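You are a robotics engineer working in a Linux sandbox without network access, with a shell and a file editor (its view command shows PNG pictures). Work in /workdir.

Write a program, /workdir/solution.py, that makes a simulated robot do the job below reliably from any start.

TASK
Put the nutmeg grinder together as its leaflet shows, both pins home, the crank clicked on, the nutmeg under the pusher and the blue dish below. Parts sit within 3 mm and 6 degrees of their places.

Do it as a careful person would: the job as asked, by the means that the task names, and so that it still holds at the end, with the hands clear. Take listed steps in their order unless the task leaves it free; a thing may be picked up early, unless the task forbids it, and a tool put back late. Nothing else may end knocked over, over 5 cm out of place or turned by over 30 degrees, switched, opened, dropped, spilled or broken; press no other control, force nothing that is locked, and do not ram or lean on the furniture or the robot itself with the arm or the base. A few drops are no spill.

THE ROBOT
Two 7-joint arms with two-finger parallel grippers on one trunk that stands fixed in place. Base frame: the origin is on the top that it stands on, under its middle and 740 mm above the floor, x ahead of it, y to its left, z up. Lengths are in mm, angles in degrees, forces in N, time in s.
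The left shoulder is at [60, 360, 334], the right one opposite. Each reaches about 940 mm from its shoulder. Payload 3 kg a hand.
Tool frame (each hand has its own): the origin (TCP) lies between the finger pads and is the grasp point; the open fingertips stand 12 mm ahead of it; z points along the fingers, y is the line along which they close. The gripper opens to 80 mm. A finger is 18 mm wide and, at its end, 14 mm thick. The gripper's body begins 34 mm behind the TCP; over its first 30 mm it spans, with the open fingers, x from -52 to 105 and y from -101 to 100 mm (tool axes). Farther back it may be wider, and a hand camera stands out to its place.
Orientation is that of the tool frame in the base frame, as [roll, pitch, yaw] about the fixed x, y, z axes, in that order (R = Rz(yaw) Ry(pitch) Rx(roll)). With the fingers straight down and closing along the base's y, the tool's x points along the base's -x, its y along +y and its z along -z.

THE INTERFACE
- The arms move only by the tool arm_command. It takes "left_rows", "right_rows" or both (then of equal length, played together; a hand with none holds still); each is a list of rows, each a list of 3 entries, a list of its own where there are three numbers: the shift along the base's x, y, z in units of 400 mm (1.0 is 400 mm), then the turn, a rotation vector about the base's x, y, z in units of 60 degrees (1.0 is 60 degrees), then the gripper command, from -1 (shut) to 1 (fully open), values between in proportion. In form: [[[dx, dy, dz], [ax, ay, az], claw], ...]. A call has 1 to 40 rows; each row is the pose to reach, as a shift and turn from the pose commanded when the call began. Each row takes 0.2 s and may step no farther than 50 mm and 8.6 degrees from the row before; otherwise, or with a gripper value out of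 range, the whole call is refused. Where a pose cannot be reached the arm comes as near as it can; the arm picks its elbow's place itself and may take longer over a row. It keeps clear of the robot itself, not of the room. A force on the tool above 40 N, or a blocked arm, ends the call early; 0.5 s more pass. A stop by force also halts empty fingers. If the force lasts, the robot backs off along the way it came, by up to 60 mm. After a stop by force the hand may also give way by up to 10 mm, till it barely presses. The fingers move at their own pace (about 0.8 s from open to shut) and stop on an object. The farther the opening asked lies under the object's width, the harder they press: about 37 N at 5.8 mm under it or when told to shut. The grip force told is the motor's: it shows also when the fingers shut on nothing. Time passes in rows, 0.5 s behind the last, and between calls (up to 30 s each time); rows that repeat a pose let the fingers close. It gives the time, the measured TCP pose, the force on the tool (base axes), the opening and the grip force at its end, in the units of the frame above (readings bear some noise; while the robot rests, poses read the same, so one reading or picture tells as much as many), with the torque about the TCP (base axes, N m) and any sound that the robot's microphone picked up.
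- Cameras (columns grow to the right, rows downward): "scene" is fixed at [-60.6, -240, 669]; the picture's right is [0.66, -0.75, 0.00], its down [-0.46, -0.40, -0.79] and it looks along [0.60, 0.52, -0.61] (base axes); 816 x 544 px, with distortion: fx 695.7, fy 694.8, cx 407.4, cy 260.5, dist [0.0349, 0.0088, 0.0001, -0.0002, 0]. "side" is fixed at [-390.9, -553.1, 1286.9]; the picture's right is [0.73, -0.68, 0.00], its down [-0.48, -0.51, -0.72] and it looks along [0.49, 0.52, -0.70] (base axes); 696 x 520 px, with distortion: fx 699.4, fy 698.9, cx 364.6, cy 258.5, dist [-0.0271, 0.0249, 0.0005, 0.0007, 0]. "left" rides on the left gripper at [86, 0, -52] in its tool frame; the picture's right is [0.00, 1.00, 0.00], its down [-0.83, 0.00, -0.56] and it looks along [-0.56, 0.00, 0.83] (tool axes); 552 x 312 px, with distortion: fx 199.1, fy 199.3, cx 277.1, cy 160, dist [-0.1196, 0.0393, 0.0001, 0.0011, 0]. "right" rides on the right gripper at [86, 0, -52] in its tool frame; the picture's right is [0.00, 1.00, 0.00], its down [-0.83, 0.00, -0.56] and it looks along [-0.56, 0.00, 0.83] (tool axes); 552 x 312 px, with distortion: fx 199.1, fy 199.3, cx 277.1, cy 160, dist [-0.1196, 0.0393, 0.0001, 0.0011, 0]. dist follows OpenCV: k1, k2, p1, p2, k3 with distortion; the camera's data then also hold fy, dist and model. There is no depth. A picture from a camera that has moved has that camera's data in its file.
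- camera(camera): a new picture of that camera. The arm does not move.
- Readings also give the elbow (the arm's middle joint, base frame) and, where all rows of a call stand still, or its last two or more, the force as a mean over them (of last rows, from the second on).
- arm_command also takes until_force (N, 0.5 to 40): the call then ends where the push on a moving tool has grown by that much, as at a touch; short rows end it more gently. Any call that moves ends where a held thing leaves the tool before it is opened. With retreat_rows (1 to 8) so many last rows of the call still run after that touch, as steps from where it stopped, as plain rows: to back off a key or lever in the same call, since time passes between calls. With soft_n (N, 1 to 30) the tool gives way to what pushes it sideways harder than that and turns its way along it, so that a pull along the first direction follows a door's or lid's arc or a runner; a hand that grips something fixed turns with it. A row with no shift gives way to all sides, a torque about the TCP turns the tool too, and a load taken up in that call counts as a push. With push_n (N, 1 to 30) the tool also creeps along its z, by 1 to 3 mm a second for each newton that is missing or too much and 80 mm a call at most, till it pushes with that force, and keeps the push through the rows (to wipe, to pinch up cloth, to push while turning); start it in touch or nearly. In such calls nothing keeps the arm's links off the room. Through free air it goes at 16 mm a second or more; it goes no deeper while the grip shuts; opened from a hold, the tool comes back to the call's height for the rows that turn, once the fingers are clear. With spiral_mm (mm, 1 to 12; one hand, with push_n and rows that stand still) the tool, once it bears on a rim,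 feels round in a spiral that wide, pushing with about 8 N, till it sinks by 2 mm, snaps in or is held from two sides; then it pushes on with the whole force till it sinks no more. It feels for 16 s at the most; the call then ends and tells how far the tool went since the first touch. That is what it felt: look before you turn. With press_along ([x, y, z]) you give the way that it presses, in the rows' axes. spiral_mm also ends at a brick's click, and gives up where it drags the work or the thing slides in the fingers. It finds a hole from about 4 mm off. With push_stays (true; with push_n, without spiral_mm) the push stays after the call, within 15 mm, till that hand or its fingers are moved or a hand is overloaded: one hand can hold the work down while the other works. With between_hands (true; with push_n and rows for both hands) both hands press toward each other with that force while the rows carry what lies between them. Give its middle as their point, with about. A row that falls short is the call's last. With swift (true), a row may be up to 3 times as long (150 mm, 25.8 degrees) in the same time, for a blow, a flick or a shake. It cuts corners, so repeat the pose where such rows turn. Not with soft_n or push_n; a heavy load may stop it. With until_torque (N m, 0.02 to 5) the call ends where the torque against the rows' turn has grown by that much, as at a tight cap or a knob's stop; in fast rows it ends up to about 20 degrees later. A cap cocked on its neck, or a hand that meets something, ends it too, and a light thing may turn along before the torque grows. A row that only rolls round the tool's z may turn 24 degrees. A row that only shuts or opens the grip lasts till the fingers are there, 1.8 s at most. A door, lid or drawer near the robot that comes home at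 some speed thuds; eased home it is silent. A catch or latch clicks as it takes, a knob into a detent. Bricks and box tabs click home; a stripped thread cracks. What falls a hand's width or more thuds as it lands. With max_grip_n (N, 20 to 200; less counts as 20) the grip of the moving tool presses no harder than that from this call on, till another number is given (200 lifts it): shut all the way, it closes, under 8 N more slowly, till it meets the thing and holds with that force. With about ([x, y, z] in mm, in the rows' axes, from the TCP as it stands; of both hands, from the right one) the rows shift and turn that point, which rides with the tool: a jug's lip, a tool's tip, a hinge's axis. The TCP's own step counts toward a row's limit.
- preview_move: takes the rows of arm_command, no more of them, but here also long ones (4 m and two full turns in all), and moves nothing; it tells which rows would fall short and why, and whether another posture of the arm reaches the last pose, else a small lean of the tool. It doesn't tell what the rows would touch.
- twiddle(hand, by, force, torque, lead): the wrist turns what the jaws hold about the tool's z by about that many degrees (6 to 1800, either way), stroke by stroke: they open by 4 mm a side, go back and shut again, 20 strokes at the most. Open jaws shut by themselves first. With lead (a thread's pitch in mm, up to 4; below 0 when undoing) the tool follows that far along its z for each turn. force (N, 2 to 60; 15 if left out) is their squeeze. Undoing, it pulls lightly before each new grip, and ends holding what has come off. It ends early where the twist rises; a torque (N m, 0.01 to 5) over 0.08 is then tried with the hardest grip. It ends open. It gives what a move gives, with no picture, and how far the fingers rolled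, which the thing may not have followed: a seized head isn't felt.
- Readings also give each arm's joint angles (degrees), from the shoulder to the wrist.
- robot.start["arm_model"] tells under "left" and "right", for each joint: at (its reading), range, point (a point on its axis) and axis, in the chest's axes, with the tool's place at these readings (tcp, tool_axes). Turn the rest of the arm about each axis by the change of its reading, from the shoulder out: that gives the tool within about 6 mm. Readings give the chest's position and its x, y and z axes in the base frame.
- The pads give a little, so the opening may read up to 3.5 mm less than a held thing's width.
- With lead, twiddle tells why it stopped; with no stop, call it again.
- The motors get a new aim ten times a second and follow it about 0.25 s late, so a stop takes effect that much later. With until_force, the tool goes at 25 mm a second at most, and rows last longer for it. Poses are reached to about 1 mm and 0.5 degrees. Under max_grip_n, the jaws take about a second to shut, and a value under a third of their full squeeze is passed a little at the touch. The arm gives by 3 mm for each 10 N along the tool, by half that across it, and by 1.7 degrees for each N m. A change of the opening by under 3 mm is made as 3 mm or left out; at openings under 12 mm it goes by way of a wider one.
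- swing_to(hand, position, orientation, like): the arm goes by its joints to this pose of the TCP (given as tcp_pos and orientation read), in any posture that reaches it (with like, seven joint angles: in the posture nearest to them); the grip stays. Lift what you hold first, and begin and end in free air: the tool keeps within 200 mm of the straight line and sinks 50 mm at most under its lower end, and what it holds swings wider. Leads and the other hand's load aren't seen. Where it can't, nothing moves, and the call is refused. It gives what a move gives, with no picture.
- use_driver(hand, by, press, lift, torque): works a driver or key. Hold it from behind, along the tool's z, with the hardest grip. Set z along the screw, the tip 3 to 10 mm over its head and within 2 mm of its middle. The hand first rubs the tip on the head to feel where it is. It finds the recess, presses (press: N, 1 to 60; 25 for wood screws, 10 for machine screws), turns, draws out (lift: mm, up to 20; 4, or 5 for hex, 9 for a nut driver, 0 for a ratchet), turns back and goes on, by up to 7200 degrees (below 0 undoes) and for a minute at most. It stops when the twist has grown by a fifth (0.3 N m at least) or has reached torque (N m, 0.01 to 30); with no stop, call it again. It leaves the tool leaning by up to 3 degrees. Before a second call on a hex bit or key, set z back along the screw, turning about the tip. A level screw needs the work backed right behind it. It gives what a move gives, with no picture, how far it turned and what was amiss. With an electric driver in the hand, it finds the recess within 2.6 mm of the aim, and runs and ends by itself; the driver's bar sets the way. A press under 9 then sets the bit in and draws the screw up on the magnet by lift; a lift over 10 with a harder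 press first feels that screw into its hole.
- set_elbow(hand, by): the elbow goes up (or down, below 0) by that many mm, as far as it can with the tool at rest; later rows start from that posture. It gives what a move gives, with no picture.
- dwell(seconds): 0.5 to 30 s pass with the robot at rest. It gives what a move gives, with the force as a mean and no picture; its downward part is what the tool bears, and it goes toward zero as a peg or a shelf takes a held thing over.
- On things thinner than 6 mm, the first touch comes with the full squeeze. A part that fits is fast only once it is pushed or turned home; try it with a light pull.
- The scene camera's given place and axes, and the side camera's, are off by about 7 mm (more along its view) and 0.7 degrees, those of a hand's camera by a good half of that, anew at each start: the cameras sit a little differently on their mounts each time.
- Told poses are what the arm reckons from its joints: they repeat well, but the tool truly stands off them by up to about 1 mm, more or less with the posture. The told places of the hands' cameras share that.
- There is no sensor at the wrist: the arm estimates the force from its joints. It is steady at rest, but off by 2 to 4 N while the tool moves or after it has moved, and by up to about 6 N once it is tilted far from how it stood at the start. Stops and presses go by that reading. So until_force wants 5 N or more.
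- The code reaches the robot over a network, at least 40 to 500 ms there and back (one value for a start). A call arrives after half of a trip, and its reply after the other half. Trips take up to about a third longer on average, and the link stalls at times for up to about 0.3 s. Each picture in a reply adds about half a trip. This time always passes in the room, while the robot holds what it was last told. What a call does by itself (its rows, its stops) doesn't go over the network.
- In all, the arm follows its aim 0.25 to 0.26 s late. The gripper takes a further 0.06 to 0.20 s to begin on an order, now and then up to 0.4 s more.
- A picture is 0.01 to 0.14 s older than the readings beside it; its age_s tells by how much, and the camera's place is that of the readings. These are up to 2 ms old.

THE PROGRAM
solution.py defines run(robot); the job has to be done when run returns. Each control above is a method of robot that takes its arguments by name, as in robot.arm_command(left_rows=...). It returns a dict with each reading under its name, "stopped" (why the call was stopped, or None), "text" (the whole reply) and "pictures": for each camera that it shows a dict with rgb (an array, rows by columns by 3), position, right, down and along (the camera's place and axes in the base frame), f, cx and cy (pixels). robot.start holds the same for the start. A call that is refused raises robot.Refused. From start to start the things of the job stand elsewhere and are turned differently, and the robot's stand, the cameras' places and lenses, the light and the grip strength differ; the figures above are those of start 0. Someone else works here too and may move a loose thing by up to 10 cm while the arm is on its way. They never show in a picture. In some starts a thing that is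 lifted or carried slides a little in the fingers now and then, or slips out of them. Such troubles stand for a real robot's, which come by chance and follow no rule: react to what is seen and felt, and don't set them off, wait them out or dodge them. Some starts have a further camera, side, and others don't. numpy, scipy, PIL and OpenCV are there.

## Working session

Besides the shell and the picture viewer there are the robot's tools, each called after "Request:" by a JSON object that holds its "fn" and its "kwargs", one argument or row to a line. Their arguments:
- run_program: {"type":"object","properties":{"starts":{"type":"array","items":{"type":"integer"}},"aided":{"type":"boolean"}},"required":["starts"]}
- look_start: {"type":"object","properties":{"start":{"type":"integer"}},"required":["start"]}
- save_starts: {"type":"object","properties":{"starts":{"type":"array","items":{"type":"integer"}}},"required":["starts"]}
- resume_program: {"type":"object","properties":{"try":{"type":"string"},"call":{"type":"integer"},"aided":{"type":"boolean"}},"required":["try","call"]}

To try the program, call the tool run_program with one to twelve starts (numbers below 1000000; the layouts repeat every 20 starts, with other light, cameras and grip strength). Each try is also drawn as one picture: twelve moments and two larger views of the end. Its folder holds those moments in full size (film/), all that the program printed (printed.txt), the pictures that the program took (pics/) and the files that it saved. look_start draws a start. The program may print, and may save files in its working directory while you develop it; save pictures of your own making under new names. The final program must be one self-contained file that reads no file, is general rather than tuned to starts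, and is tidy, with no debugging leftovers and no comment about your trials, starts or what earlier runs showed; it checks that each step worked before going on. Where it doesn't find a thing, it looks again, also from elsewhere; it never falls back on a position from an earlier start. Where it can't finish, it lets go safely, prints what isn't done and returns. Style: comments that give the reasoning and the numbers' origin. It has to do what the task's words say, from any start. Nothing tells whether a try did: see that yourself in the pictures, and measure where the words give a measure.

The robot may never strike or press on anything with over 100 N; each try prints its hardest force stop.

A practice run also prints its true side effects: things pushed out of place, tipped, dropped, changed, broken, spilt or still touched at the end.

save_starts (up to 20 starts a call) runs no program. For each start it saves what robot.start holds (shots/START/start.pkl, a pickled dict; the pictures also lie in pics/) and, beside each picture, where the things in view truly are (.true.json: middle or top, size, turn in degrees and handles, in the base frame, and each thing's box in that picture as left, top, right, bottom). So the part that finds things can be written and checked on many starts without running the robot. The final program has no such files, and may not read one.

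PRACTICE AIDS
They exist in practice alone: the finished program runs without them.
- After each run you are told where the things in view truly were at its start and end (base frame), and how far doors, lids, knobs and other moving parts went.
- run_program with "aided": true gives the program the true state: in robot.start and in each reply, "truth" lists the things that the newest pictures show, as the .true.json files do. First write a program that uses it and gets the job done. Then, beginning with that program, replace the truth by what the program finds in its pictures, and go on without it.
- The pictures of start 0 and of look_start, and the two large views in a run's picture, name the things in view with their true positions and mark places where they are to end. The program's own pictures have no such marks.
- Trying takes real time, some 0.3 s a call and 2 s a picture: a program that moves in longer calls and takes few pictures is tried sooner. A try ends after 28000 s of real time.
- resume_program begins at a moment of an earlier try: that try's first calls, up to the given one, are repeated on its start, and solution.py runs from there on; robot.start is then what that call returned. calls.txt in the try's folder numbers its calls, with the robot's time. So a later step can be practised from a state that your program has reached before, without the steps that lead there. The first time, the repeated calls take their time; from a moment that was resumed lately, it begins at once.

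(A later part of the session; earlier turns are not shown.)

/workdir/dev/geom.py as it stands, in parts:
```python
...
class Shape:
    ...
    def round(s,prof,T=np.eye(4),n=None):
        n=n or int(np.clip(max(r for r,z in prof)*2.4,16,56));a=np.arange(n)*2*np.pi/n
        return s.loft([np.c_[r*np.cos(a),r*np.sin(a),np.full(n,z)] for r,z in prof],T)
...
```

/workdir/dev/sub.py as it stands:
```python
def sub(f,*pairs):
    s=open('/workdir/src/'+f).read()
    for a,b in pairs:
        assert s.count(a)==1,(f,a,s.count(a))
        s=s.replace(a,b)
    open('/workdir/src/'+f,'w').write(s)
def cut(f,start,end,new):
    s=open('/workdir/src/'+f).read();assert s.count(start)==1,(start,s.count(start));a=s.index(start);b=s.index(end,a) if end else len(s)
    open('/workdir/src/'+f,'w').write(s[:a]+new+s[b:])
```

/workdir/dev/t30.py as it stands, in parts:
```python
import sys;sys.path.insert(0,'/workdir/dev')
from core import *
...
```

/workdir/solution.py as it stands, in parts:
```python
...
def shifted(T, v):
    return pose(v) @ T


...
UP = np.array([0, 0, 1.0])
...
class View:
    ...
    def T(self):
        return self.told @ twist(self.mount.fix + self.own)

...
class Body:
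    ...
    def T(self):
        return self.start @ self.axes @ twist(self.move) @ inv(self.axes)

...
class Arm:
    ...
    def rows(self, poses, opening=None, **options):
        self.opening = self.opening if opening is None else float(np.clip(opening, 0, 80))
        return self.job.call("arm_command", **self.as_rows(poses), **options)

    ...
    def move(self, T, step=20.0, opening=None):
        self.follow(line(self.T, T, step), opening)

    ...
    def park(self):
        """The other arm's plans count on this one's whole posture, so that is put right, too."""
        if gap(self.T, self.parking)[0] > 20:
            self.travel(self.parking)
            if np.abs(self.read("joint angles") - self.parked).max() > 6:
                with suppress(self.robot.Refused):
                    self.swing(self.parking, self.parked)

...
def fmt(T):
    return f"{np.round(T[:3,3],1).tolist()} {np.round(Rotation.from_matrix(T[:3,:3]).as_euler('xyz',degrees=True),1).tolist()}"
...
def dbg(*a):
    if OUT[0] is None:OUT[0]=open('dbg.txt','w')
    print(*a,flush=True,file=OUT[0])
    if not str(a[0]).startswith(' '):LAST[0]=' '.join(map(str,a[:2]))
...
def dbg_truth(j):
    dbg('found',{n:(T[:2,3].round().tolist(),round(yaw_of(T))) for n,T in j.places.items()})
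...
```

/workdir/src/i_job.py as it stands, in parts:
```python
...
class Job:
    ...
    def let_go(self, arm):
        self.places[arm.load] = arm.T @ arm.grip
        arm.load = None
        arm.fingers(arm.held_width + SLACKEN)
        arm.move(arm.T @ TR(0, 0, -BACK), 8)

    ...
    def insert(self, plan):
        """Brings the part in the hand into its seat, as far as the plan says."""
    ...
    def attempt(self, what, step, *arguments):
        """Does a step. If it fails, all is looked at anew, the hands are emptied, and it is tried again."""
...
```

```bash
cd /workdir; cat src/i_job.py
```

```text
# ---------------------------------------------------------------------------
# The job
# ---------------------------------------------------------------------------

# The table lies in front of the left arm. From 350 mm up, these six camera places (x, y, the hand's
# heading) show all of it twice or more; the differing headings bring out how the camera sits on its hand.
SURVEY = ((250, 170, -20), (440, 150, -90), (620, 170, -170), (620, 350, -180), (440, 350, -110), (260, 360, 0))
TABLE = ((100, -30), (800, 700))
PARKING = {"left": TR(600, 400, 640) @ RY(-40) @ lean(90, 0), "right": TR(460, -260, 320) @ DOWN}
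TRIES = 12
# Only where nothing else helps may plans use up nearly half of the hand's 4 mm of air, and then also turn the
# elbow aside. Close to its own foot, the arm gains reach so, above all with its forearm rolled over.
RESORTS = ((0.0, (0,)), (1.8, (0,)), (1.8, (0, 10, -10, 15, -15, 20, -20, 60)))
# Headings (from the base's x) along which a part shows well, and how deep it sits.
SIGHTS = {"pin1": (135, 45, 160), "pin2": (135, 45, 160), "drum": (110, 140, 80), "crank": (30, 60, 0),
          "dish": (130, 90, 170)}
NEAR = 2.0      # mm before a hole's mouth at which a part is lined up
# Where the mouth is tried if a part lands on its rim; the fits leave about half a mm a side.
PECKS = [(0, 0)] + [(r * np.cos(a), r * np.sin(a)) for r, first in ((0.9, 0), (1.7, 0.5))
                    for a in first + np.pi / 3 * np.array([0, 3, 1, 4, 2, 5])]


class Job:
    def __init__(self, robot):
        self.robot, self.reply = robot, robot.start
        self.places = {}            # the pose of each thing, as last seen
        self.built = ["base"]       # the parts that are on the grinder
        self.lost = set()           # things that are no longer where they were last seen
        self.faint = set()          # things that were missed in a picture though they had not moved
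        self.tries = 0              # how often the present step has failed
        self.clicked = False        # whether the crank was heard to snap on
        self.arms = self.left, self.right = [Arm(self, hand, PARKING[hand]) for hand in ("left", "right")]
        self.left.other, self.right.other = self.right, self.left

    def call(self, control, **arguments):
        reply = getattr(self.robot, control)(**arguments)
        if "left_tcp_pos" in reply:     # a picture comes without readings
            self.reply = reply
        self.clicked = self.clicked or "snap" in reply["text"] or "click" in reply["text"]
        dbg_call(self, control, arguments, reply)
        return reply

    # Looking ---------------------------------------------------------------

    def survey(self, aside=0):
        """Pictures of the whole table; `aside` gives other places to look from."""
        views = []
        for x, y, heading in SURVEY:
            T = lean(heading + 20 * aside, 34)
            T[:3, 3] = np.array([x + 40 * aside, y - 30 * abs(aside), 350]) - (T @ CAMERA)[:3, 3]
            views += self.left.look_from([shifted(T, UP * higher) for higher in (0, 50, 100)])
        if not views:
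            raise Trouble("the left arm finds no way to look at the table")
        return views

    def look_at(self, arm, point, heading, slope, reach):
        arm.other.park()
        return arm.look_from(plan_views(arm, self.places, point, heading, slope, reach))

    def calibrate(self, views, reaches):
        """Fits all known things and the cameras' mounts to each other."""
        bodies = {name: resting(name, T, 3, 3) for name, T in self.places.items() if name != "leaflet"}
        for mount in {view.mount for view in views}:
            mount.forget()
        fit(list(bodies.values()), views, reaches, learn=True)
        self.places.update({name: body.T for name, body in bodies.items()})
        dbg("cal", [a.mount.fix.round(2) for a in self.arms], {n: round(float(b.score), 2) for n, b in bodies.items()})

    def find_everything(self):
        self.places, self.lost, views = {}, set(), []
        for arm in self.arms:
            arm.mount = Mount()
        for aside in (0, 1, -1):
            views += self.survey(aside)
            # Things of a clear colour are found though the camera is unsure; they tell how it sits.
            for names, slack in ((("base", "dish", "chute"), 3.5), (LYING, 1.5)):
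                slices = Slices(views, *TABLE, slack)
                for name in names:
                    bodies = [] if name in self.places else candidates(name, slices, self.places, first_pose(name))
                    if bodies and bodies[0].score > (SURE if name in SEATS else LIKELY):
                        self.places[name] = bodies[0].T
                if self.places:
                    self.calibrate(views, (6, 3))
            # The hand goes down for a closer look only when it knows where the leaflet stands.
            for name in SEATS if "leaflet" in self.places else ():
                if name not in self.places:
                    self.locate(name, candidates(name, slices, self.places, first_pose(name)), dict(self.places), aside)
            missing = [name for name in LYING if name not in self.places]
            if not missing:
                break
        else:
            raise Trouble("not found: " + ", ".join(missing))
        self.places["rest"] = rest_under(self.places)
        self.calibrate(views, (3,))
        # Close, slanting pictures tell a camera's shift from its turn; the right camera is measured here too.
        base = self.places["base"][:3, 3] + UP * 20
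        for heading in (60, 170):
            views += self.look_at(self.left, base, heading, 55, 170)
        self.calibrate(views, (3,))
        for nearer, heading, slope, reach in ((90, 0, 90, 300), (0, 40, 55, 190), (0, 130, 60, 190)):
            views += self.look_at(self.right, base - [0, nearer, 0], heading, slope, reach)
            self.calibrate(views, (12, 6, 3) if reach == 300 else (6, 3))
        # Pictures from before and after a thing was moved don't belong in one fit.
        for view in views:
            self.watch(view)
        if "base" in self.lost:
            raise Trouble("the base has moved between the pictures")

    def watch(self, view):
        """Notes the things on the table that should show in a picture, but don't."""
        for name in {"base", *self.steps_left()} - {self.left.load, self.right.load} - self.faint:
            _, uv, across = view.outline(SHAPES[name], self.places[name], others(self.places, name))
            enough = {"nutmeg": 15, "base": 120}.get(name, 50)
            if len(uv) > enough and view.match(uv, across, 3, 1.5)[1].mean() < ABSENT:
                self.lost.add(name)
                dbg("MISSED", name, len(uv), view.match(uv, across, 3, 1.5)[1].mean().round(2))

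    def look_round(self, aside=0):
        """Looks whether all things are where they were, and searches for those that are not."""
        views = self.survey(aside)
        for name in {"base", *self.steps_left()} - {self.left.load, self.right.load}:
            body = self.grinder(3) if name == "base" else resting(name, self.places[name], 3, 4)
            fit([body], views, (3,), others(self.places, *(self.built if name == "base" else [name])))
            dbg("  still", name, round(body.score, 2), body.points)
            if body.score < LIKELY:
                self.lost.add(name)
                continue
            if name in self.lost:
                self.lost.remove(name)
                self.faint.add(name)
            self.relocate(name, body.T)
        for more in (0, 1, -1):
            if self.lost:
                views += self.survey(aside + more) if more else []
                self.search(views, aside + more, bool(more))
        if self.lost:
            raise Trouble("not found: " + ", ".join(sorted(self.lost)))

    def search(self, views, aside, thorough):
        """Looks for the lost things on the table. The part whose turn it is may also have fallen into its seat."""
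        slices = Slices(views, *TABLE, 1.5)
        for name in sorted(self.lost):
            known = without(self.places, [*self.lost, *(self.built if name == "base" else [])])
            bodies = candidates(name, slices, known, flat_poses(name))
            bodies += candidates(name, slices, known, leaning_poses(name), 4)[:8] if thorough else []
            if self.locate(name, sorted(bodies, key=lambda body: -body.score), known, aside):
                self.lost.remove(name)
            elif [name] == self.steps_left()[:1] and np.hypot(*(self.seat(name) - self.places[name])[:2, 3]) < 50:
                self.lost.remove(name)
                self.built.append(name)
                last, self.places[name] = self.places[name], self.seat(name)
                try:
                    self.inspect(name, self.left, least=LIKELY)
                except Trouble:
                    self.places[name] = last

    def locate(self, name, bodies, known, aside):
        """Looks from three sides at the places where a part seemed to be from afar, and under that where it was
        lost, till it shows well near one of them. Notes its pose and tells whether it did."""
        before, tried, fallen = dict(self.places), [], name in self.lost
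        spots = [body.T for body in bodies if body.score > 0.25]
        if fallen:
            last = pose(middle_of(name, self.places[name]) * [1, 1, 0]) @ LYING[name][0][0]
            spots.insert(int(bool(bodies) and bodies[0].score > LIKELY), last)
        dbg("locate", name, [(round(float(b.score), 2), middle_of(name, b.T).round().tolist()) for b in bodies[:4]])
        while spots and len(tried) < 4:
            T = spots.pop(0)
            point = middle_of(name, T)
            if any(np.linalg.norm(point - other) < 40 for other in tried):
                continue
            tried.append(point)
            self.relocate(name, T)      # so that the hand keeps clear of it
            views = [view for heading, slope in ((160, 55), (90, 70), (20, 55))
                     for view in self.look_at(self.left, point, heading + 25 * aside, slope, 200)]
            body = views and recognised(name, Slices(views, point[:2] - 120, point[:2] + 120, 1.5), known, fallen)
            dbg("  close", point.round(), len(views), body and (round(float(body.score), 2), middle_of(name, body.T).round().tolist()))
            dbg_true(name, point)
            if body and np.linalg.norm(middle_of(name, body.T) - point) < 50:
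                self.relocate(name, body.T)
                dbg("refound", name, fmt(body.T))
                return True
            spots = [body.T] + spots if body else spots
        self.places = before
        return False

    def relocate(self, name, T):
        """Notes a part's new pose; what is built on it goes along."""
        poses = {name: T}
        for other in self.built[1:]:
            if SEATS[other].taker in poses:
                poses[other] = T @ inv(self.places[name]) @ self.places[other]
        self.places.update(poses)

    def grinder(self, mm):
        base = self.places["base"]
        return Body([(name, inv(base) @ self.places[name]) for name in self.built], base, (mm, mm, 0, 0, 0, 0.75 * mm))

    def see_grinder(self, views):
        """Corrects the place of the grinder as a whole, if enough of it shows."""
        body = self.grinder(2)
        fit([body], views, (4, 2), others(self.places, *self.built))
        dbg("  grinder", body.move.round(1), round(body.score, 2), body.points)
        if body.points > 120:
            if body.score < ABSENT:
                self.lost.add("base")
                raise Trouble("the grinder is not where it was")
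            self.relocate("base", body.T)
        dbg_seen(self, 'base')

    def see_part(self, name, views, mm, degrees, along=0.0):
        """Corrects the pose of a part on the grinder, where the joints' play lets it lean. `along` is how far
        it may be from there on the way in. Tells how well it was seen."""
        T, way, screens = self.places[name], self.way_in(name), others(self.places, name)
        axes = inv(T) @ pose(middle_of(name, T), self.places["base"][:3, :3])
        sigma = np.maximum([mm, mm, 0.4], np.abs(way @ (T @ axes)[:3, :3]) * along)
        starts = [T] + [shifted(self.seat(name), -way * short) for short in range(0, 29, 4) if name in PUSHED]
        if name == "drum":      # far out, it tips over the lip of the housing's mouth, as its 3 mm of play allow
            lip = self.places["housing"] @ TR(24.8, 0, AXLE_Z - 23.5)
            starts += [lip @ RY(np.degrees(3 / (50 - short))) @ inv(lip) @ shifted(self.seat(name), -way * short)
                       for short in range(24, 40, 4)]
        bodies = [Body([(name, EYE4)], S, (*sigma, degrees, degrees, degrees), axes) for S in starts]
        if name == "crank":     # friction stops its swing up to some 15 degrees from plumb
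            bodies = [Body([(name, EYE4)], T @ RZ(a), (mm, mm, along, degrees, degrees, 6))
                      for a in (0, 7, -7, 14, -14, 21, -21)]
        for body in bodies:
            fit([body], views, (2 * max(mm, along) + 1, 2), screens)
        # Where the pictures leave it open, the part is taken to be where the hand has left it.
        body = max(bodies, key=lambda body: body.score + 0.07 * (body is bodies[0] and name in PUSHED))
        dbg("  part", name, body.move.round(1), round(body.score, 2), body.points, round(painted(name, body.T, views, screens), 2))
        if body.points < (12 if name == "nutmeg" else 35):
            return 0.0
        # Edges between faces of one strong colour hardly show from close by, but the colour does. The drum's
        # holes offer edges for any outline, so in the chute only the nutmeg's colour counts.
        colour = painted(name, body.T, views, screens)
        by_edges = body.score - {"nutmeg": 1, "drum": 0.2 * (1 - colour)}.get(name, 0)
        score = max(by_edges, SURE * colour * (len(views) > 1))
        if score > ABSENT:
            self.relocate(name, body.T)
        dbg_seen(self, name)
        return score

    def way_in(self, name):
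        return self.places[SEATS[name].taker][:3, :3] @ SEATS[name].way

    def see_load(self, arm, view):
        """Corrects how the part lies in the fingers, and notes whether it has slid there.

        The hand's own camera hardly tells how far away the part is, so the fit keeps close to the pose in
        which it was taken. A slide shows in that its edges leave the pixels where they last were; the
        changing background alone spoils up to a third of them."""
        arm.check_load()
        if arm.marks and len(arm.marks[0]) > 10:
            offset, weight = view.match(*arm.marks, 0, 0.7)
            stayed = ((np.abs(offset) < 0.6) & (weight > 0.15)).mean()
            arm.slid = bool(arm.slid or stayed < 0.5)
            dbg("  stayed", round(stayed, 2), len(offset), "SLID" * int(stayed < 0.5))
        screens = others(self.places, arm.load)
< truncated lines 260-503 >
...)
        off = apply(seat, middle) - apply(T, middle)
        degrees = slant if name in (*PUSHED, "dish", "nutmeg") else gap(seat, T)[1]
        return off @ way, np.linalg.norm(np.cross(off, way)), degrees

    def steps_left(self):
        return [name for name in SEATS if name not in self.built]

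    def dare(self, resort):
        for arm in self.arms:
            arm.daring, arm.swivels = RESORTS[resort]

    def clear_for(self, planner, site):
        """What a planner gives for the present places, once the robot has confirmed its reach. If it gives
        nothing, loose parts are set aside, with the base's `site` kept free. None if that is no help."""
        for resort in range(len(RESORTS)):
            self.dare(resort)
            for _ in range(14):
                if self.lost:
                    self.look_round()
                plan = planner(self.places)
                if plan is None:
                    aside = plan_aside(self.arms, planner, self.places, self.steps_left(), site)
                    if aside is None:
                        break
                    if self.confirmed(aside):
                        self.shift(aside)
                elif plan is True or self.confirmed(plan):
                    return plan
        return None

    def plan(self, planner, site):
        """As clear_for; but where no hand can take a part that is in the way, that is freed for the next try."""
        plan = self.clear_for(planner, site)
        if plan:
            return plan
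        stuck = blockers(planner, self.places, self.steps_left()) or ()
        for name in stuck:
            self.nudge(name)
        self.drag_grinder(stuck)
        raise Trouble("the hands have no room for it")

    def nudge(self, name):
        """Slides a part out of a corner where no hand can take it. It may turn or topple on the way, so it has to
        be found anew."""
        ways = list(ways_out(self.arms, name, self.places))
        push = self.choose(lambda arm: plan_nudges(arm, name, self.places, ways))
        dbg("nudge", name, push and (push.arm.hand, round(push.margin, 1), fmt(push.pose), push.way.round(1)))
        if push:
            arm = push.arm
            if arm.reach_in(push):
                arm.push(push.way, NUDGE + 5, 9)
                self.places[name] = shifted(self.places[name], (arm.T - push.pose)[:3, 3])
            self.lost.add(name)
            arm.move(arm.T @ TR(0, 0, -BACK), 8)
            raise Trouble(f"the {name} lay where no hand could take it")

    def drag_grinder(self, stuck):
        """Moves the grinder away from parts that lie too close to it, holding it by its topmost part if that is
        pinned. Lifted by 9 mm, of which the arm's give takes 4, it trails only the base's far edge, and lags by
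        the 7 mm of play in its joints."""
        if self.built[-1] in ("column", "housing"):
            return
        handle = next(name for name in ("housing", "column", "base") if name in self.built)
        sites = list(better_sites(self.arms, self.built, stuck, self.places))
        push = self.choose(lambda arm: plan_drags(arm, handle, self.built, self.places, sites))
        dbg("drag", handle, len(sites), push and (push.arm.hand, round(push.margin, 1), fmt(push.pose), push.way.round(1)))
        base = self.places["base"]
        if push and self.clear_for(lambda places: has_lane(base, push.way, without(places, self.built)) or None,
                                   shifted(base, push.way)):
            arm = push.arm
            arm.other.park()
            if arm.reach_in(push):
                arm.fingers(0)
                for shift in (UP * 9, UP * 9 + push.way + 7 * unit(push.way), push.way):
                    arm.move(shifted(push.pose, shift), 3)
                    dbg("  dragged", fmt(arm.T), arm.width, arm.force().round(1))
                arm.fingers(push.opening)
                self.relocate("base", shifted(self.places["base"], push.way))
            self.lost.update(["base", *stuck])
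            arm.move(arm.T @ TR(0, 0, -BACK), 8)
            raise Trouble("the grinder stood in the way")

    def confirmed(self, plan):
        return all(plan.arm.reaches(T @ plan.grasp) for T in (plan.lying, plan.goal.pose))

    def make_room(self):
        """Turns the base to face the hands, and moves parts that could not be reached when their turn comes."""
        self.dare(0)
        site = plan_site(self.arms, self.places)
        if site is not None:
            self.shift(self.plan(lambda places: plan_shift(self.arms, "base", site, places), site))
        for name in SEATS:
            self.plan(lambda places: True if lack(self.arms, [name], places) < UNDOABLE else None, self.places["base"])

    def bring(self, name):
        """Takes a part to its seat, or as near to it as the fingers can go, and lets go of it."""
        plan = self.plan(lambda places: plan_step(self.arms, name, places), self.places["base"])
        arm, way = plan.arm, self.way_in(name)
        self.take(plan)
        try:
            self.insert(plan)
            if name == "crank":
                self.click(arm)
        except Trouble:
            out = plan.goal.length + 12 - (plan.goal.pose - arm.T @ arm.grip)[:3, 3] @ way
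            # The part is drawn out for another try. If it holds fast, it is left there and looked at.
            begun = arm.load and out > 0 and gap(arm.T @ arm.grip, plan.goal.pose)[0] < plan.goal.length + 30
            if not begun or arm.feel_to(shifted(arm.T, -way * out), -way, 7):
                raise
        self.let_go(arm)
        self.built.append(name)
        self.places[name] = shifted(self.seat(name), -way * plan.goal.short * (way[2] > -0.5))
        return arm

    def see_facing(self, name):
        """Column and housing sit in their seats any way round, but the pins need the holes to face the front, and
        the drum needs the housing's mouth over the recess. So these are looked at squarely before a pin goes in."""
        T, heading = self.places[name], yaw_of(self.places["base"]) + (90 if name == "column" else 150)
        views = self.look_at(self.left, apply(T, [0, 0, 55]), heading, 35, 160)
        dbg_facing(self, name, views)
        # Seen from its mouth, the housing fits either way round within 0.03; a closed end there loses by 0.09.
        seen = fitted(name, T, views, others(self.places, name), 1, lead=0.06).T if views else T
        if gap(seen, T)[1] > 45:
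            self.places[name] = seen

    def straighten_crank(self):
        """Friction stops the crank's swing up to 18 degrees from plumb. The drum, whose rim is easier to get at,
        turns it the rest of the way."""
        for _ in range(3):
            axle = self.places["housing"] @ TR(0, 0, AXLE_Z)
            _, y, z = (inv(axle) @ self.places["crank"] @ BALL)[:3, 3]
            angle = np.degrees(np.arctan2(y, -z))
            spin = axle @ RX(-angle) @ inv(axle)
            push = abs(angle) > 2.5 and self.choose(lambda arm: plan_turns(arm, self.places, spin))
            dbg("  plumb", round(angle, 1), push and (push.arm.hand, round(push.margin, 1), fmt(push.pose)))
            if not push:
                return
            arm = push.arm
            if arm.reach_in(push):
                arm.fingers(0)
                dbg("  rim", arm.width, arm.force().round(1))
                arm.rows(line(arm.T, spin @ arm.T, angle=2) + [spin @ arm.T])
                arm.fingers(push.opening)
                self.places["crank"] = self.seat("crank")
            arm.move(arm.T @ TR(0, 0, -BACK), 8)
            self.inspect("crank", arm)

    def see_tower(self, views, name):
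        self.see_grinder(views)
        for part in ("column", "housing"):
            if part in self.built and part != name:
                self.see_part(part, views, 1.5, 1.2)
        return self.see_part(name, views, 1.2, 1.5, 2.5)

    def is_home(self, name):
        """Sideways, the seat leaves a part no more than its play, and the nutmeg may roll to the chute's wall; so
        what counts is how deep it sits. Pictures tell a height less well than a length, but there the part's weight
        helps it home. The dish alone lies loose. The crank is free to turn."""
        short, aside, degrees = self.misfit(name)
        return name == "nutmeg" or (-6 < short < (3.5 if SEATS[name].way[2] else 2.1)
                                    and aside < (2.6 if name == "dish" else 5)
                                    and degrees < (25 if name == "crank" else 4.5))

    def inspect(self, name, arm, home=True, least=ABSENT):
        """Sees how a part sits on the grinder: from where the hand is, and while in doubt from more sides."""
        views, expected = [arm.look()], self.places[name]
        middle = middle_of(name, expected)
        for heading in [*SIGHTS.get(name, (90, 150, 30)), None]:
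            self.relocate(name, expected)
            score = self.see_tower(views, name)
            dbg("  seen", name, round(score, 2), np.round(self.misfit(name), 1), self.reply["time"])
            if heading is None or (score > LIKELY and (self.is_home(name) or not home or len(views) > 1)):
                break
            slope = 85 if name == "nutmeg" else 35
            views += self.look_at(self.left, middle, yaw_of(self.places["base"]) + heading, slope, 150)
        for view in views:
            self.watch(view)
        if score < least:
            self.built.remove(name)
            self.lost.add(name)
            raise Trouble(f"the {name} is not seen on the grinder")

    def do_step(self, name):
        pushed = name in PUSHED
        self.inspect(name, self.left if name in self.built else self.bring(name), home=not pushed)
        for _ in range(3 * pushed):
            self.inspect(name, self.push_home(name))
            if self.is_home(name):
                break
        if name in ("column", "housing"):
            self.see_facing(name)
        if name == "crank":
            self.straighten_crank()
        dbg("done", name, np.round(self.misfit(name), 1), self.reply["time"])
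        if not self.is_home(name):
            # A loose part is taken out and put in anew, unless it bears others.
            if not pushed and name != "crank" and all(SEATS[other].taker != name for other in self.built[1:]):
                self.built.remove(name)
            short, aside, degrees = self.misfit(name)
            raise Trouble(f"it sits {short:.1f} mm short, {aside:.1f} mm aside and {degrees:.1f} degrees askew")

    def put_back(self, arm):
        """Sets down what a hand holds: where it came from, or else on the nearest free spot."""
        name, rest = arm.load, without(self.places, [arm.load])
        spots = table_spots(name, {**rest, name: arm.source}, ROUND, 30, nearest_rest(name, arm.source))
        spots = sorted(spots[has_air(name, spots, rest)], key=lambda T: sum(gap(T, arm.source)))
        if is_laid_out(name, arm.source) and air_round(name, arm.source, without(rest, ["rest"]), 1)[0] > 0:
            spots.insert(0, arm.source)
        arm.other.park()
        for T in spots[:300]:
            tool = T @ inv(arm.grip)
            high = shifted(tool, UP * (17 + SLIDE))
            if arm.can_be_at(tool, load=False) and arm.can_be_at(high) and arm.way_to(high) is not None:
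                return self.set_down(arm, T)
        raise Trouble(f"there is no place to set the {name} down")

    def recover(self):
        """Empties the hands and looks at all things anew. If something has moved, that must be found before
        anything is set down, unless the load is the base, which would fill the picture."""
        for arm in self.arms:
            # A part that has slipped lies somewhere under the fingers.
            back = arm.T @ TR(0, 0, -BACK)
            if not arm.load and not arm.swivel and arm.T[2, 3] < 150 and arm.can_be_at(back):
                arm.move(back, 8)
        for arm in self.arms:
            if arm.load:
                if self.lost and arm.load != "base":
                    self.look_round()
                self.put_back(arm)
        self.look_round((self.tries - 1) % 2)

    def attempt(self, what, step, *arguments):
        """Does a step. If it fails, all is looked at anew, the hands are emptied, and it is tried again."""
        for self.tries in range(TRIES):
            try:
                if self.tries and step != self.find_everything:
                    self.recover()
                return step(*arguments)
            except (Trouble, self.robot.Refused) as trouble:
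                print(f"{what}: {trouble}")
                dbg("TROUBLE", what, trouble, self.calls)
        raise Trouble(f"{what} failed {TRIES} times")

    def review(self):
        """Later steps may have disturbed earlier ones, so the finished grinder is looked at from three sides. Gives the
        parts in doubt. Column and housing are right if their pins are home, and the pusher hides the nutmeg."""
        middle, front = apply(self.places["housing"], [0, 0, 30]), yaw_of(self.places["base"])
        views = [view for heading in (140, 90, 50)
                 for view in self.look_at(self.left, middle, front + heading, 30, 190)]
        doubts = []
        for name in ("pin1", "pin2", "drum", "crank", "chute", "pusher", "dish"):
            score = self.see_tower(views, name)
            dbg("  review", name, round(score, 2), np.round(self.misfit(name), 1))
            if score < ABSENT or not self.is_home(name) or self.misfit(name)[2] > 4.5:
                doubts.append(name)
        return doubts

    def work(self):
        # The left hand may start over the leaflet, so it first draws back toward the table's front.
        self.right.park()
        self.left.move(shifted(self.left.T, [0, -60, max(0, 310 - self.left.T[2, 3])]))
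        self.attempt("looking", self.find_everything)
        dbg_truth(self)
        self.attempt("making room", self.make_room)
        for name in SEATS:
            self.attempt(name, self.do_step, name)
        for name in self.attempt("last look", self.review):
            self.attempt(name, self.do_step, name)

    def clear_hands(self):
        """Leaves both hands empty and away from the work, whatever has gone before."""
        def lower(arm):
            arm.push(-UP, arm.T[2, 3], 8)
            self.let_go(arm)

        for arm in self.arms:
            for step in (self.put_back, self.put_back, lower):
                if arm.load:
                    with suppress(Trouble, self.robot.Refused):
                        step(arm)
        for arm in self.arms * 2:
            with suppress(Trouble, self.robot.Refused):
                arm.park()


def run(robot):
    job = Job(robot)
    try:
        job.work()
    except (Trouble, robot.Refused) as trouble:
        print(f"Not finished: {trouble}. Still to be put in: {', '.join(job.steps_left()) or 'nothing'}.")
    job.clear_hands()
    dbg_end(job)
```

```bash
cd /workdir; sed -n 260,400p src/i_job.py; grep -n "def fingers" -A22 src/g_arm.py; grep -n "def push" -A30 src/g_arm.py;  grep -n "def rows" -A36 src/g_arm.py
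```

```text
        body = Body([(arm.load, EYE4)], arm.taken, (0.5, 0.3, 0.5, 0.5, 0.4, 0.5), inv(arm.taken), held=True)
        fit([body], [view], (4, 2), screens)
        dbg("  load", arm.load, body.move.round(1), round(body.score, 2), body.points, arm.width)
        arm.grip = body.T
        self.places[arm.load] = arm.T @ arm.grip
        _, uv, across = view.outline(SHAPES[arm.load], self.places[arm.load], screens, True)
        offset, weight = view.match(uv, across, 3, 1.5) if len(uv) else (np.zeros(0),) * 2
        arm.marks = (uv + offset[:, None] * across)[weight > 0.3], across[weight > 0.3]
        dbg_held(arm)

    # Handling --------------------------------------------------------------

    def take(self, plan):
        name, arm = plan.name, plan.arm
        dbg("take", name, arm.hand, round(plan.margin, 1), plan.goal.short, fmt(plan.lying @ plan.grasp), "->", fmt(plan.goal.pose @ plan.grasp))
        arm.other.park()
        T = plan.lying @ plan.grasp
        swivel = plan_takes(arm, T[None], plan.width, solids_of(self.places, but=[name]))[1][0]
        arm.travel(T @ TR(0, 0, -BACK), min(plan.width + GAPE, 80), swivel)
        view = arm.look()
        self.watch(view)
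        body = resting(name, plan.lying, 3, 4)
        fit([body], [view], (14, 5, 2), others(self.places, name))
        dbg("  before", body.move.round(1), round(body.score, 2), body.points)
        if body.score < ABSENT * (0.7 if name in self.faint else 1) or gap(body.T, plan.lying)[0] > 6:
            self.lost.add(name)
        if self.lost:
            raise Trouble("not where it was: " + ", ".join(sorted(self.lost)))
        self.places[name] = arm.source = body.T
        T = body.T @ plan.grasp
        # The fingers come down 3 mm beside the crank's arm, and only then move up to it.
        above = shifted(T, -3 * body.T[:3, 2] * (name == "crank")) @ TR(0, 0, -BACK)
        arm.settle(above)
        if not arm.feel_to(T):
            arm.move(above, 10)
            raise Trouble(f"the fingers met something on their way to the {name}")
        arm.fingers(0)
        dbg("  grip", arm.width, arm.force().round(1), arm.read("joint angles"))
        if not -5 < arm.width - plan.width < 3:
            arm.fingers(min(plan.width + GAPE, 80))
            arm.move(above, 10)
            raise Trouble(f"the fingers did not get the {name}")
        arm.load, arm.held_width, arm.marks, arm.slid = name, arm.width, None, False
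        arm.grip = arm.taken = inv(arm.T) @ body.T
        self.see_load(arm, arm.look())
        # A part that sits askew on the grinder has to come out of its seat first.
        seated = name in SEATS and name not in PUSHED and gap(body.T, self.seat(name))[0] < 20
        arm.move(shifted(arm.T, UP * (LIFT + SEATS[name].depth if seated else LIFT)), 5)
        self.see_load(arm, arm.look())

    def let_go(self, arm):
        self.places[arm.load] = arm.T @ arm.grip
        arm.load = None
        arm.fingers(arm.held_width + SLACKEN)
        arm.move(arm.T @ TR(0, 0, -BACK), 8)

    def set_down(self, arm, T):
        """Puts the part in the hand on the table at T."""
        name = arm.load
        arm.come_over(shifted(T @ inv(arm.grip), UP * 17))
        # The base weighs 16 N, and the table should have taken most of that before the fingers open. As in
        # feel_to, a stop well above the table counts only when it comes twice.
        height, (beyond, force) = np.inf, (10, 14) if name == "base" else (4, 6)
        while 3 < (arm.T @ arm.grip - T)[2, 3] < height - 1.5:
            height = (arm.T @ arm.grip - T)[2, 3]
            arm.push(-UP, height + beyond, force)
        dbg("  down", fmt(arm.T @ arm.grip), arm.force().round(1))
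        self.let_go(arm)
        body, view = resting(name, T, 3, 4), arm.look()
        fit([body], [view], (10, 4, 2), others(self.places, name))
        dbg("  stands", body.move.round(1), round(body.score, 2))
        self.places[name] = body.T
        self.watch(view)
        if body.score < ABSENT:
            self.lost.add(name)
            raise Trouble(f"the {name} is not where it was set down")

    def shift(self, plan):
        self.take(plan)
        self.set_down(plan.arm, plan.goal.pose)

    def line_up(self, plan, before):
        """Holds the part `before` mm short of where it is to be let go, by a picture that shows both it and
        what takes it, so that the errors of arm and camera drop out. Gives the tool's pose at that goal."""
        name, arm, taker = plan.name, plan.arm, SEATS[plan.name].taker
        for _ in range(3):
            view = arm.look()
            self.see_load(arm, view)
            # After a slide its pose is known to some mm only, so it is better taken anew.
            if arm.slid and name != "nutmeg" and self.tries < 5:
                raise Trouble(f"the {name} has slid in the fingers")
            self.see_grinder([view])
            self.watch(view)
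            if taker != "base":
                self.see_part(taker, [view], 0.8, 0.7)
            way = self.way_in(name)
            T = shifted(self.places[taker] @ plan.goal.seat @ inv(arm.grip), -way * plan.goal.short)
            off = gap(arm.T @ arm.grip, shifted(T, -way * before) @ arm.grip)
            if not arm.can_be_at(T, load=False):
                raise Trouble(f"the hand has no room to bring the {name} in")
            arm.settle(shifted(T, -way * before))
            if off[0] < 2 and off[1] < 1.5:
                break
        return T

    def insert(self, plan):
        """Brings the part in the hand into its seat, as far as the plan says."""
        name, arm, goal = plan.name, plan.arm, plan.goal
        arm.come_over(shifted(goal.pose @ inv(arm.grip), entry(goal)))
        self.line_up(plan, goal.length + 8)
        if name == "crank":
            self.back_up(plan)
        T = self.line_up(plan, goal.length + NEAR + 1)
        way = self.way_in(name)
        sides = unit(np.cross(way, [0.3, 0.3, 1] if abs(way[2]) < 0.5 else self.places["base"][:3, 1]))
        sides = np.array([sides, np.cross(way, sides)])

        def left_to_go():
            return (T[:3, 3] - arm.T[:3, 3]) @ way

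        # Parts that stand in their seats are pressed on it. Where one only has to be far enough in, a
        # push must stay under the 9 N that tip the grinder.
        beyond = 0 if goal.short or name == "crank" else 9
        start, landed = goal.length + NEAR, 0.0
        for k, peck in enumerate(PECKS):
            on_rim = name in ("chute", "pusher") and landed > goal.length - 3
            if not (on_rim and self.corner_first(arm, shifted(T, -way * landed), k)):
                arm.settle(shifted(T, peck @ sides - way * start))
            arm.push(way, left_to_go() + beyond, 8 if way[2] < -0.5 else 6)
            landed = left_to_go()
            dbg("  peck", k, bool(self.reply["stopped"]), round(left_to_go(), 1), (sides @ (arm.T[:3, 3] - T[:3, 3])).round(1), arm.force().round(1))
            if landed < -6:
                raise Trouble(f"the {name} met no seat")
            if landed < (4.5 if name == "crank" else np.clip(goal.length / 4, 2.5, 5)):
                return
            start = landed + 3 if landed > goal.length - 3 else min(landed + 3, goal.length + NEAR)
            arm.rows([shifted(arm.T, -way * (start - landed))] * 2)
            if k % 4 == 0 and start > goal.length - 3:
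                T = self.line_up(plan, start)
        raise Trouble(f"the {name} does not go in")

103:    def fingers(self, opening, **options):
104-        self.rows([self.T] * 2, opening, **options)
105-        for _ in range(4):
106-            before = self.width
107-            self.rows([self.T])
108-            if abs(self.width - before) < 0.3:
109-                break
110-
111-    def push(self, way, length, force, step=1.5):
112-        """Goes up to `length` along `way` till the push has grown by `force`; tells whether it touched."""
113-        now = self.T
114-        reply = self.rows(line(now, shifted(now, way * length), max(step, length / 38)), until_force=force)
115-        self.check_load()
116-        return bool(reply["stopped"])
117-
118-    def feel_to(self, T, way=None, force=12):
119-        """Feels its way to T, along the fingers or another `way`; tells whether it got there. In some postures the
120-        force reading jumps while the arm moves, so only a second stop at the same place counts."""
121-        way = T[:3, 2] if way is None else way
122-        left = (T - self.T)[:3, 3] @ way
123-        while left > 4 and self.push(way, left - 3, force, 4):
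124-            before, left = left, (T - self.T)[:3, 3] @ way
125-            dbg("   stop", round(left, 1), self.force().round(1))
111:    def push(self, way, length, force, step=1.5):
112-        """Goes up to `length` along `way` till the push has grown by `force`; tells whether it touched."""
113-        now = self.T
114-        reply = self.rows(line(now, shifted(now, way * length), max(step, length / 38)), until_force=force)
115-        self.check_load()
116-        return bool(reply["stopped"])
117-
118-    def feel_to(self, T, way=None, force=12):
119-        """Feels its way to T, along the fingers or another `way`; tells whether it got there. In some postures the
120-        force reading jumps while the arm moves, so only a second stop at the same place counts."""
121-        way = T[:3, 2] if way is None else way
122-        left = (T - self.T)[:3, 3] @ way
123-        while left > 4 and self.push(way, left - 3, force, 4):
124-            before, left = left, (T - self.T)[:3, 3] @ way
125-            dbg("   stop", round(left, 1), self.force().round(1))
126-            if before - left < 1.5:
127-                return False
128-        self.settle(T)
129-        return True
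130-
131-    def tidy_elbow(self):
132-        """The arm lets its elbow drift aside; the plans, and the room to the wall, count on it on top."""
133-        (q,), (room,) = self.chain.solve(self.T)
134-        if not self.swivel and room > 0 and np.linalg.norm(self.chain.frames(q)[0][:3, 3] - self.read("elbow")) > 35:
135-            self.job.call("set_elbow", hand=self.hand, by=100)
136-
137-    def reaches(self, T):
138-        """Asks the robot, which keeps a wider berth of itself in places, whether a pose can be had."""
139-        self.other.park()
140-        first, last = self.chain.solve([self.T, T])[0]
141-        way = list(self.chain.frames(np.linspace(first, last, 8)[1:-1])[3]) + [T]
56:    def rows(self, poses, opening=None, **options):
57-        self.opening = self.opening if opening is None else float(np.clip(opening, 0, 80))
58-        return self.job.call("arm_command", **self.as_rows(poses), **options)
59-
60-    def step(self, shift, spin=np.zeros(3)):
61-        """Rows for a small move. Under load they must count from the pose as commanded, not as it reads."""
62-        return {self.hand + "_rows": [self.row(shift, spin)] * 3}
63-
64-    def check_load(self):
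65-        if self.load and (self.width < self.held_width - 6 or "left the tool" in str(self.job.reply["stopped"])):
66-            name, self.load = self.load, None
67-            self.job.places[name] = self.T @ self.grip
68-            self.job.lost.add(name)
69-            raise Trouble(f"the {name} slipped out of the fingers")
70-
71-    def load_balls(self):
72-        """The part in the hand. One that has slid may hang lower."""
73-        if self.load:
74-            lower = inv(self.T) @ shifted(self.T @ self.grip, -UP * SLIDE)
75-            return np.vstack([load_balls(self.load, T) for T in [self.grip] + [lower] * self.slid])
76-        return None
77-
78-    def follow(self, poses, opening=None):
79-        """Runs through poses in free air, and makes sure that it got there."""
80-        while poses:
81-            now = self.T
82-            # The arm shares a turn of the hand out among its joints, so its elbow is seen to every 70 degrees.
83-            n = next((k for k, T in enumerate(poses[:38]) if k and gap(now, T)[1] > 70), min(len(poses), 38))
84-            piece, poses = poses[:n], poses[n:]
85-            reply = self.rows(line(now, piece[0], 45, 8) + piece[1:], opening)
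86-            self.check_load()
87-            if reply["stopped"] or gap(self.T, piece[-1])[0] > 8:
88-                self.barred.append((poses or piece)[-1])
89-                why = reply["stopped"] or "out of reach"
90-                raise Trouble(f"the {self.hand} arm did not get where it was sent ({why})")
91-            self.tidy_elbow()
92-
```

```bash
cd /workdir; for f in runs/07[36]_start*/dbg.txt runs/06[238]_start*/dbg.txt; do awk -v f=$f '/^take base/{on=1;t=$0} on&&/^  grip/{g=$3" "$4" "$5" "$6} on&&/^  down/{d=$0; getline; print substr(f,6,13), substr(t,index(t,"->")), d, ($1=="stop:"?"STOP":""); on=0}' $f; done | cut -c1-190; sed -n 30,58p src/g_arm.py
```

```text
073_start77/d -> [401.0, 276.7, 32.0] [180.0, -15.0, 90.5]   down [434.5, 277.6, 0.5] [-0.2, -0.0, 0.2] [  1.    2.3 -14.5] 
073_start78/d -> [313.2, 338.2, 32.0] [180.0, -5.0, -75.0]   down [345.2, 346.7, 0.5] [0.2, -0.1, 14.8] [-4.4 -6.7  0.7] 
073_start79/d -> [432.0, 411.8, 32.0] [180.0, -15.0, 90.3]   down [465.8, 411.7, 1.1] [0.0, 0.0, 0.2] [ -0.1  -0.1 -14.9] 
073_start80/d -> [386.2, 339.9, 32.0] [-180.0, -15.0, -105.2]   down [419.7, 331.3, 1.3] [0.1, -0.6, -15.2] [  1.5  -1.1 -14.7] 
073_start81/d -> [399.0, 438.9, 32.0] [180.0, 10.0, 88.5]   down [432.8, 438.1, 0.5] [0.2, -0.3, -1.4] [ -0.4  -0.5 -18.2] 
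073_start82/d -> [350.0, 366.1, 32.0] [-180.0, -20.0, -90.1]   down [383.6, 366.5, 0.6] [0.2, -0.0, -0.3] [  0.1  -1.6 -15. ] STOP
073_start83/d -> [365.1, 490.9, 32.0] [180.0, -10.0, 93.6]   down [398.8, 493.1, 6.1] [-0.0, -0.1, 3.0] [  0.8  -0.3 -15.3] 
073_start86/d -> [426.9, 304.4, 32.0] [-180.0, -15.0, 102.9]   down [459.7, 311.5, 0.4] [-0.3, 0.0, 12.7] [ -0.4   1.2 -16. ] 
076_start126/ -> [386.0, 332.2, 32.0] [-180.0, -15.0, 87.9]   down [419.8, 331.4, 0.3] [-0.3, -0.2, -2.3] [  0.    0.5 -18.4] STOP
076_start129/ -> [399.1, 298.0, 32.0] [180.0, -10.0, 95.1]   down [431.9, 301.2, 0.5] [-0.0, 0.2, 5.0] [  0.2   0.9 -14.3] 
076_start133/ -> [354.0, 351.8, 32.0] [180.0, -20.0, 92.1]   down [387.7, 353.5, 0.5] [0.0, -0.2, 2.0] [  0.6  -1.5 -15.5] STOP
076_start134/ -> [440.0, 375.4, 32.0] [180.0, -15.0, -90.7]   down [474.1, 375.2, 0.3] [0.3, -0.1, -0.5] [ -0.9   0.4 -15.3] 
076_start135/ -> [371.0, 350.0, 32.0] [180.0, -20.0, 90.0]   down [405.1, 350.4, 1.0] [-0.1, -0.4, -0.1] [  0.3   1.5 -15.5] 
062_start41/d -> [400.0, 439.8, 32.0] [180.0, 10.0, 88.7]   down [433.0, 439.2, 0.3] [0.3, 0.0, -0.9] [-7.7 -0.5 -6.2] 
062_start42/d -> [354.0, 357.0, 32.0] [-180.0, -20.0, 90.0]   down [387.9, 356.5, 8.8] [-0.1, -0.5, -0.2] [ -0.7   0.5 -13.5] 
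062_start43/d -> [366.1, 489.9, 32.0] [-180.0, -10.0, 93.6]   down [399.1, 492.3, 0.2] [0.1, 0.0, 3.8] [ -1.   -0.6 -14.3] 
062_start46/d -> [387.0, 333.2, 32.0] [180.0, -15.0, 88.0]   down [420.9, 332.4, 0.2] [-0.1, 0.1, -2.1] [ -0.7   2.4 -17.3] 
062_start48/d -> [411.1, 435.9, 32.0] [-180.0, -15.0, -93.2]   down [444.5, 434.2, 0.2] [0.1, -0.1, -2.8] [ -0.8   0.6 -13.4] 
062_start49/d -> [398.1, 297.0, 32.0] [180.0, -10.0, 95.1]   down [431.4, 300.5, 0.4] [-0.2, -0.1, 5.0] [ -1.2  -0.2 -14.6] 
063_start53/d -> [355.0, 351.8, 32.0] [180.0, -20.0, 92.1]   down [388.8, 352.1, 0.5] [-0.1, -0.1, 1.6] [  0.2  -0.5 -13.2] 
063_start54/d -> [420.0, 355.5, 32.0] [-180.0, -15.0, -90.8]   down [474.7, 355.3, 0.4] [0.1, 0.1, -151.4] [  0.8   1.4 -15.2] 
063_start54/d -> [440.0, 375.5, 32.0] [180.0, -20.0, 89.2]   down [473.6, 374.9, 0.9] [-0.3, -0.3, -1.1] [  0.5  -2.1 -11.9] 
063_start55/d -> [371.0, 350.1, 32.0] [180.0, -20.0, 89.9]   down [405.0, 349.9, 0.7] [0.3, -0.3, 0.0] [  1.5   0.2 -15.5] 
063_start56/d -> [359.0, 338.0, 32.0] [180.0, -20.0, 89.9]   down [392.8, 338.1, -0.1] [0.0, -0.1, 0.0] [  2.8  -0.4 -14.1] 
063_start57/d -> [445.0, 343.7, 32.0] [180.0, -15.0, 90.5]   down [478.4, 343.8, 0.6] [-0.2, 0.0, 0.3] [ -1.9   0.7 -14.6] 
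063_start58/d -> [273.2, 336.2, 32.0] [180.0, 5.0, -75.0]   down [306.5, 344.7, 0.7] [-0.3, 0.0, 14.5] [  1.3  -0.8 -16.7] 
063_start59/d -> [411.0, 392.6, 32.0] [180.0, -15.0, 90.6]   down [444.6, 393.1, 0.3] [-0.1, 0.1, 0.4] [ -0.5  -0.2 -11.7] 
063_start61/d -> [400.0, 439.9, 32.0] [180.0, 10.0, 88.4]   down [433.5, 438.1, 0.9] [-0.1, -0.0, -1.3] [  0.2   0.3 -14.7] 
063_start62/d -> [352.0, 326.0, 32.0] [180.0, -20.0, 90.1]   down [385.5, 325.9, 0.6] [-0.3, 0.1, 0.0] [ -1.1  -1.  -14.1] 
063_start63/d -> [366.1, 489.9, 32.0] [180.0, -10.0, 93.6]   down [398.9, 491.4, 0.9] [-0.2, -0.1, 3.3] [  0.2  -1.5 -16.1] 
068_start66/d -> [386.0, 332.1, 32.0] [-180.0, -15.0, -91.8]   down [419.8, 331.0, 0.8] [0.4, -0.1, -1.5] [ -0.7   2.4 -18. ] STOP
068_start69/d -> [398.1, 298.0, 32.0] [-180.0, -10.0, 95.1]   down [431.3, 301.1, 0.4] [-0.3, 0.1, 4.9] [  0.5   0.1 -14.6] 
068_start73/d -> [354.0, 350.8, 32.0] [180.0, -20.0, 92.0]   down [387.7, 351.1, 1.0] [-0.3, -0.1, 1.8] [  0.1  -0.5 -18.1] 
068_start74/d -> [419.0, 356.5, 32.0] [-180.0, -15.0, -90.8]   down [452.0, 356.0, 0.6] [0.1, -0.0, -0.7] [  0.1   0.4 -14.6] 
068_start75/d -> [371.0, 350.0, 32.0] [-180.0, -20.0, 90.0]   down [404.6, 349.2, 0.3] [0.1, -0.1, 0.0] [ -1.6  -1.5 -16.1] 
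068_start76/d -> [359.0, 338.1, 32.0] [180.0, -20.0, 89.8]   down [393.0, 337.8, 1.4] [-0.4, -0.1, -0.4] [  1.4  -2.6 -17.1] 
        self.barred = []                    # poses that looked reachable, but are not

    def read(self, what):
        return np.array(self.job.reply[self.hand + "_" + what], float)

    @property
    def T(self):
        rotation = Rotation.from_euler("xyz", self.read("orientation"), degrees=True)
        return pose(self.read("tcp_pos"), rotation.as_matrix())

    @property
    def width(self):
        return float(self.read("width"))

    def force(self):
        key = "mean force" if self.hand + "_mean force" in self.job.reply else "ft_force"
        return self.read(key)

    def row(self, shift, spin):
        return [(shift / 400).tolist(), (spin / 60).tolist(), self.opening / 40 - 1]

    def as_rows(self, poses):
        """Rows through poses. They count from the pose as it reads, so a steady sag drops out."""
        now = self.T
        return {self.hand + "_rows": [self.row(T[:3, 3] - now[:3, 3], untwist(T @ inv(now))[3:]) for T in poses]}

    def rows(self, poses, opening=None, **options):
        self.opening = self.opening if opening is None else float(np.clip(opening, 0, 80))
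        return self.job.call("arm_command", **self.as_rows(poses), **options)
```

```bash
cd /workdir; cat dev/build.py; python3 - <<'E'
import sys; sys.path.insert(0,'/workdir/dev')
from sub import *
sub('i_job.py',
('''        # The base weighs 16 N, and the table should have taken most of that before the fingers open. As in
        # feel_to, a stop well above the table counts only when it comes twice.
        height, (beyond, force) = np.inf, (10, 14) if name == "base" else (4, 6)
''','''        # As in feel_to, a stop well above the table counts only when it comes twice.
        height, carried = np.inf, arm.force()[2]
        beyond, force = (10, 14) if name == "base" else (4, 6)
'''),
('''        dbg("  down", fmt(arm.T @ arm.grip), arm.force().round(1))
        self.let_go(arm)
''','''        # After a stop the hand backs off and bears the load again. The table should have most of the base's 16 N
        # before the fingers open; with the arm's give, a step of 2.5 mm hands over 8 N.
        for _ in range(6 * (name == "base")):
            if arm.force()[2] - carried < 10:
                dbg("  bears", round(carried, 1), fmt(arm.T @ arm.grip), arm.force().round(1))
                arm.rows([shifted(arm.T, -UP * 2.5)] * 3)
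        dbg("  down", fmt(arm.T @ arm.grip), arm.force().round(1))
        self.let_go(arm)
'''))
E
cat > dev/only_room.py <<'E'

def _work(self):
    self.right.park()
    self.left.move(shifted(self.left.T, [0, -60, max(0, 310 - self.left.T[2, 3])]))
    self.attempt("looking", self.find_everything)
    dbg_truth(self)
    self.attempt("making room", self.make_room)
Job.work=_work
E
export OMP_NUM_THREADS=1 OPENBLAS_NUM_THREADS=1; python3 dev/build.py dev/only_room.py; tail -12 solution.py
```

```text
import sys,glob,os,re
os.chdir('/workdir')
s=''.join(open(p).read() for p in sorted(glob.glob('src/*.py')))
clean=re.sub(r"(?m)^ *dbg\w*\(.*\n","",s)
open('dev/core.py','w').write(clean)
if os.environ.get('FINAL'):open('solution.py','w').write(clean)
else:open('solution.py','w').write(s+''.join('\n\n'+open(e).read() for e in ['dev/aid.py','dev/dbg.py']+sys.argv[1:]))
        b=resting(name,T@RZ(a),1,8);fit([b],views,(2,),sc);o.append(round(float(hole_votes(b.T,views,sc) if name=='column' else b.score),3))
    dbg('  facing',name,len(views),o)



def _work(self):
    self.right.park()
    self.left.move(shifted(self.left.T, [0, -60, max(0, 310 - self.left.T[2, 3])]))
    self.attempt("looking", self.find_everything)
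    dbg_truth(self)
    self.attempt("making room", self.make_room)
Job.work=_work
```

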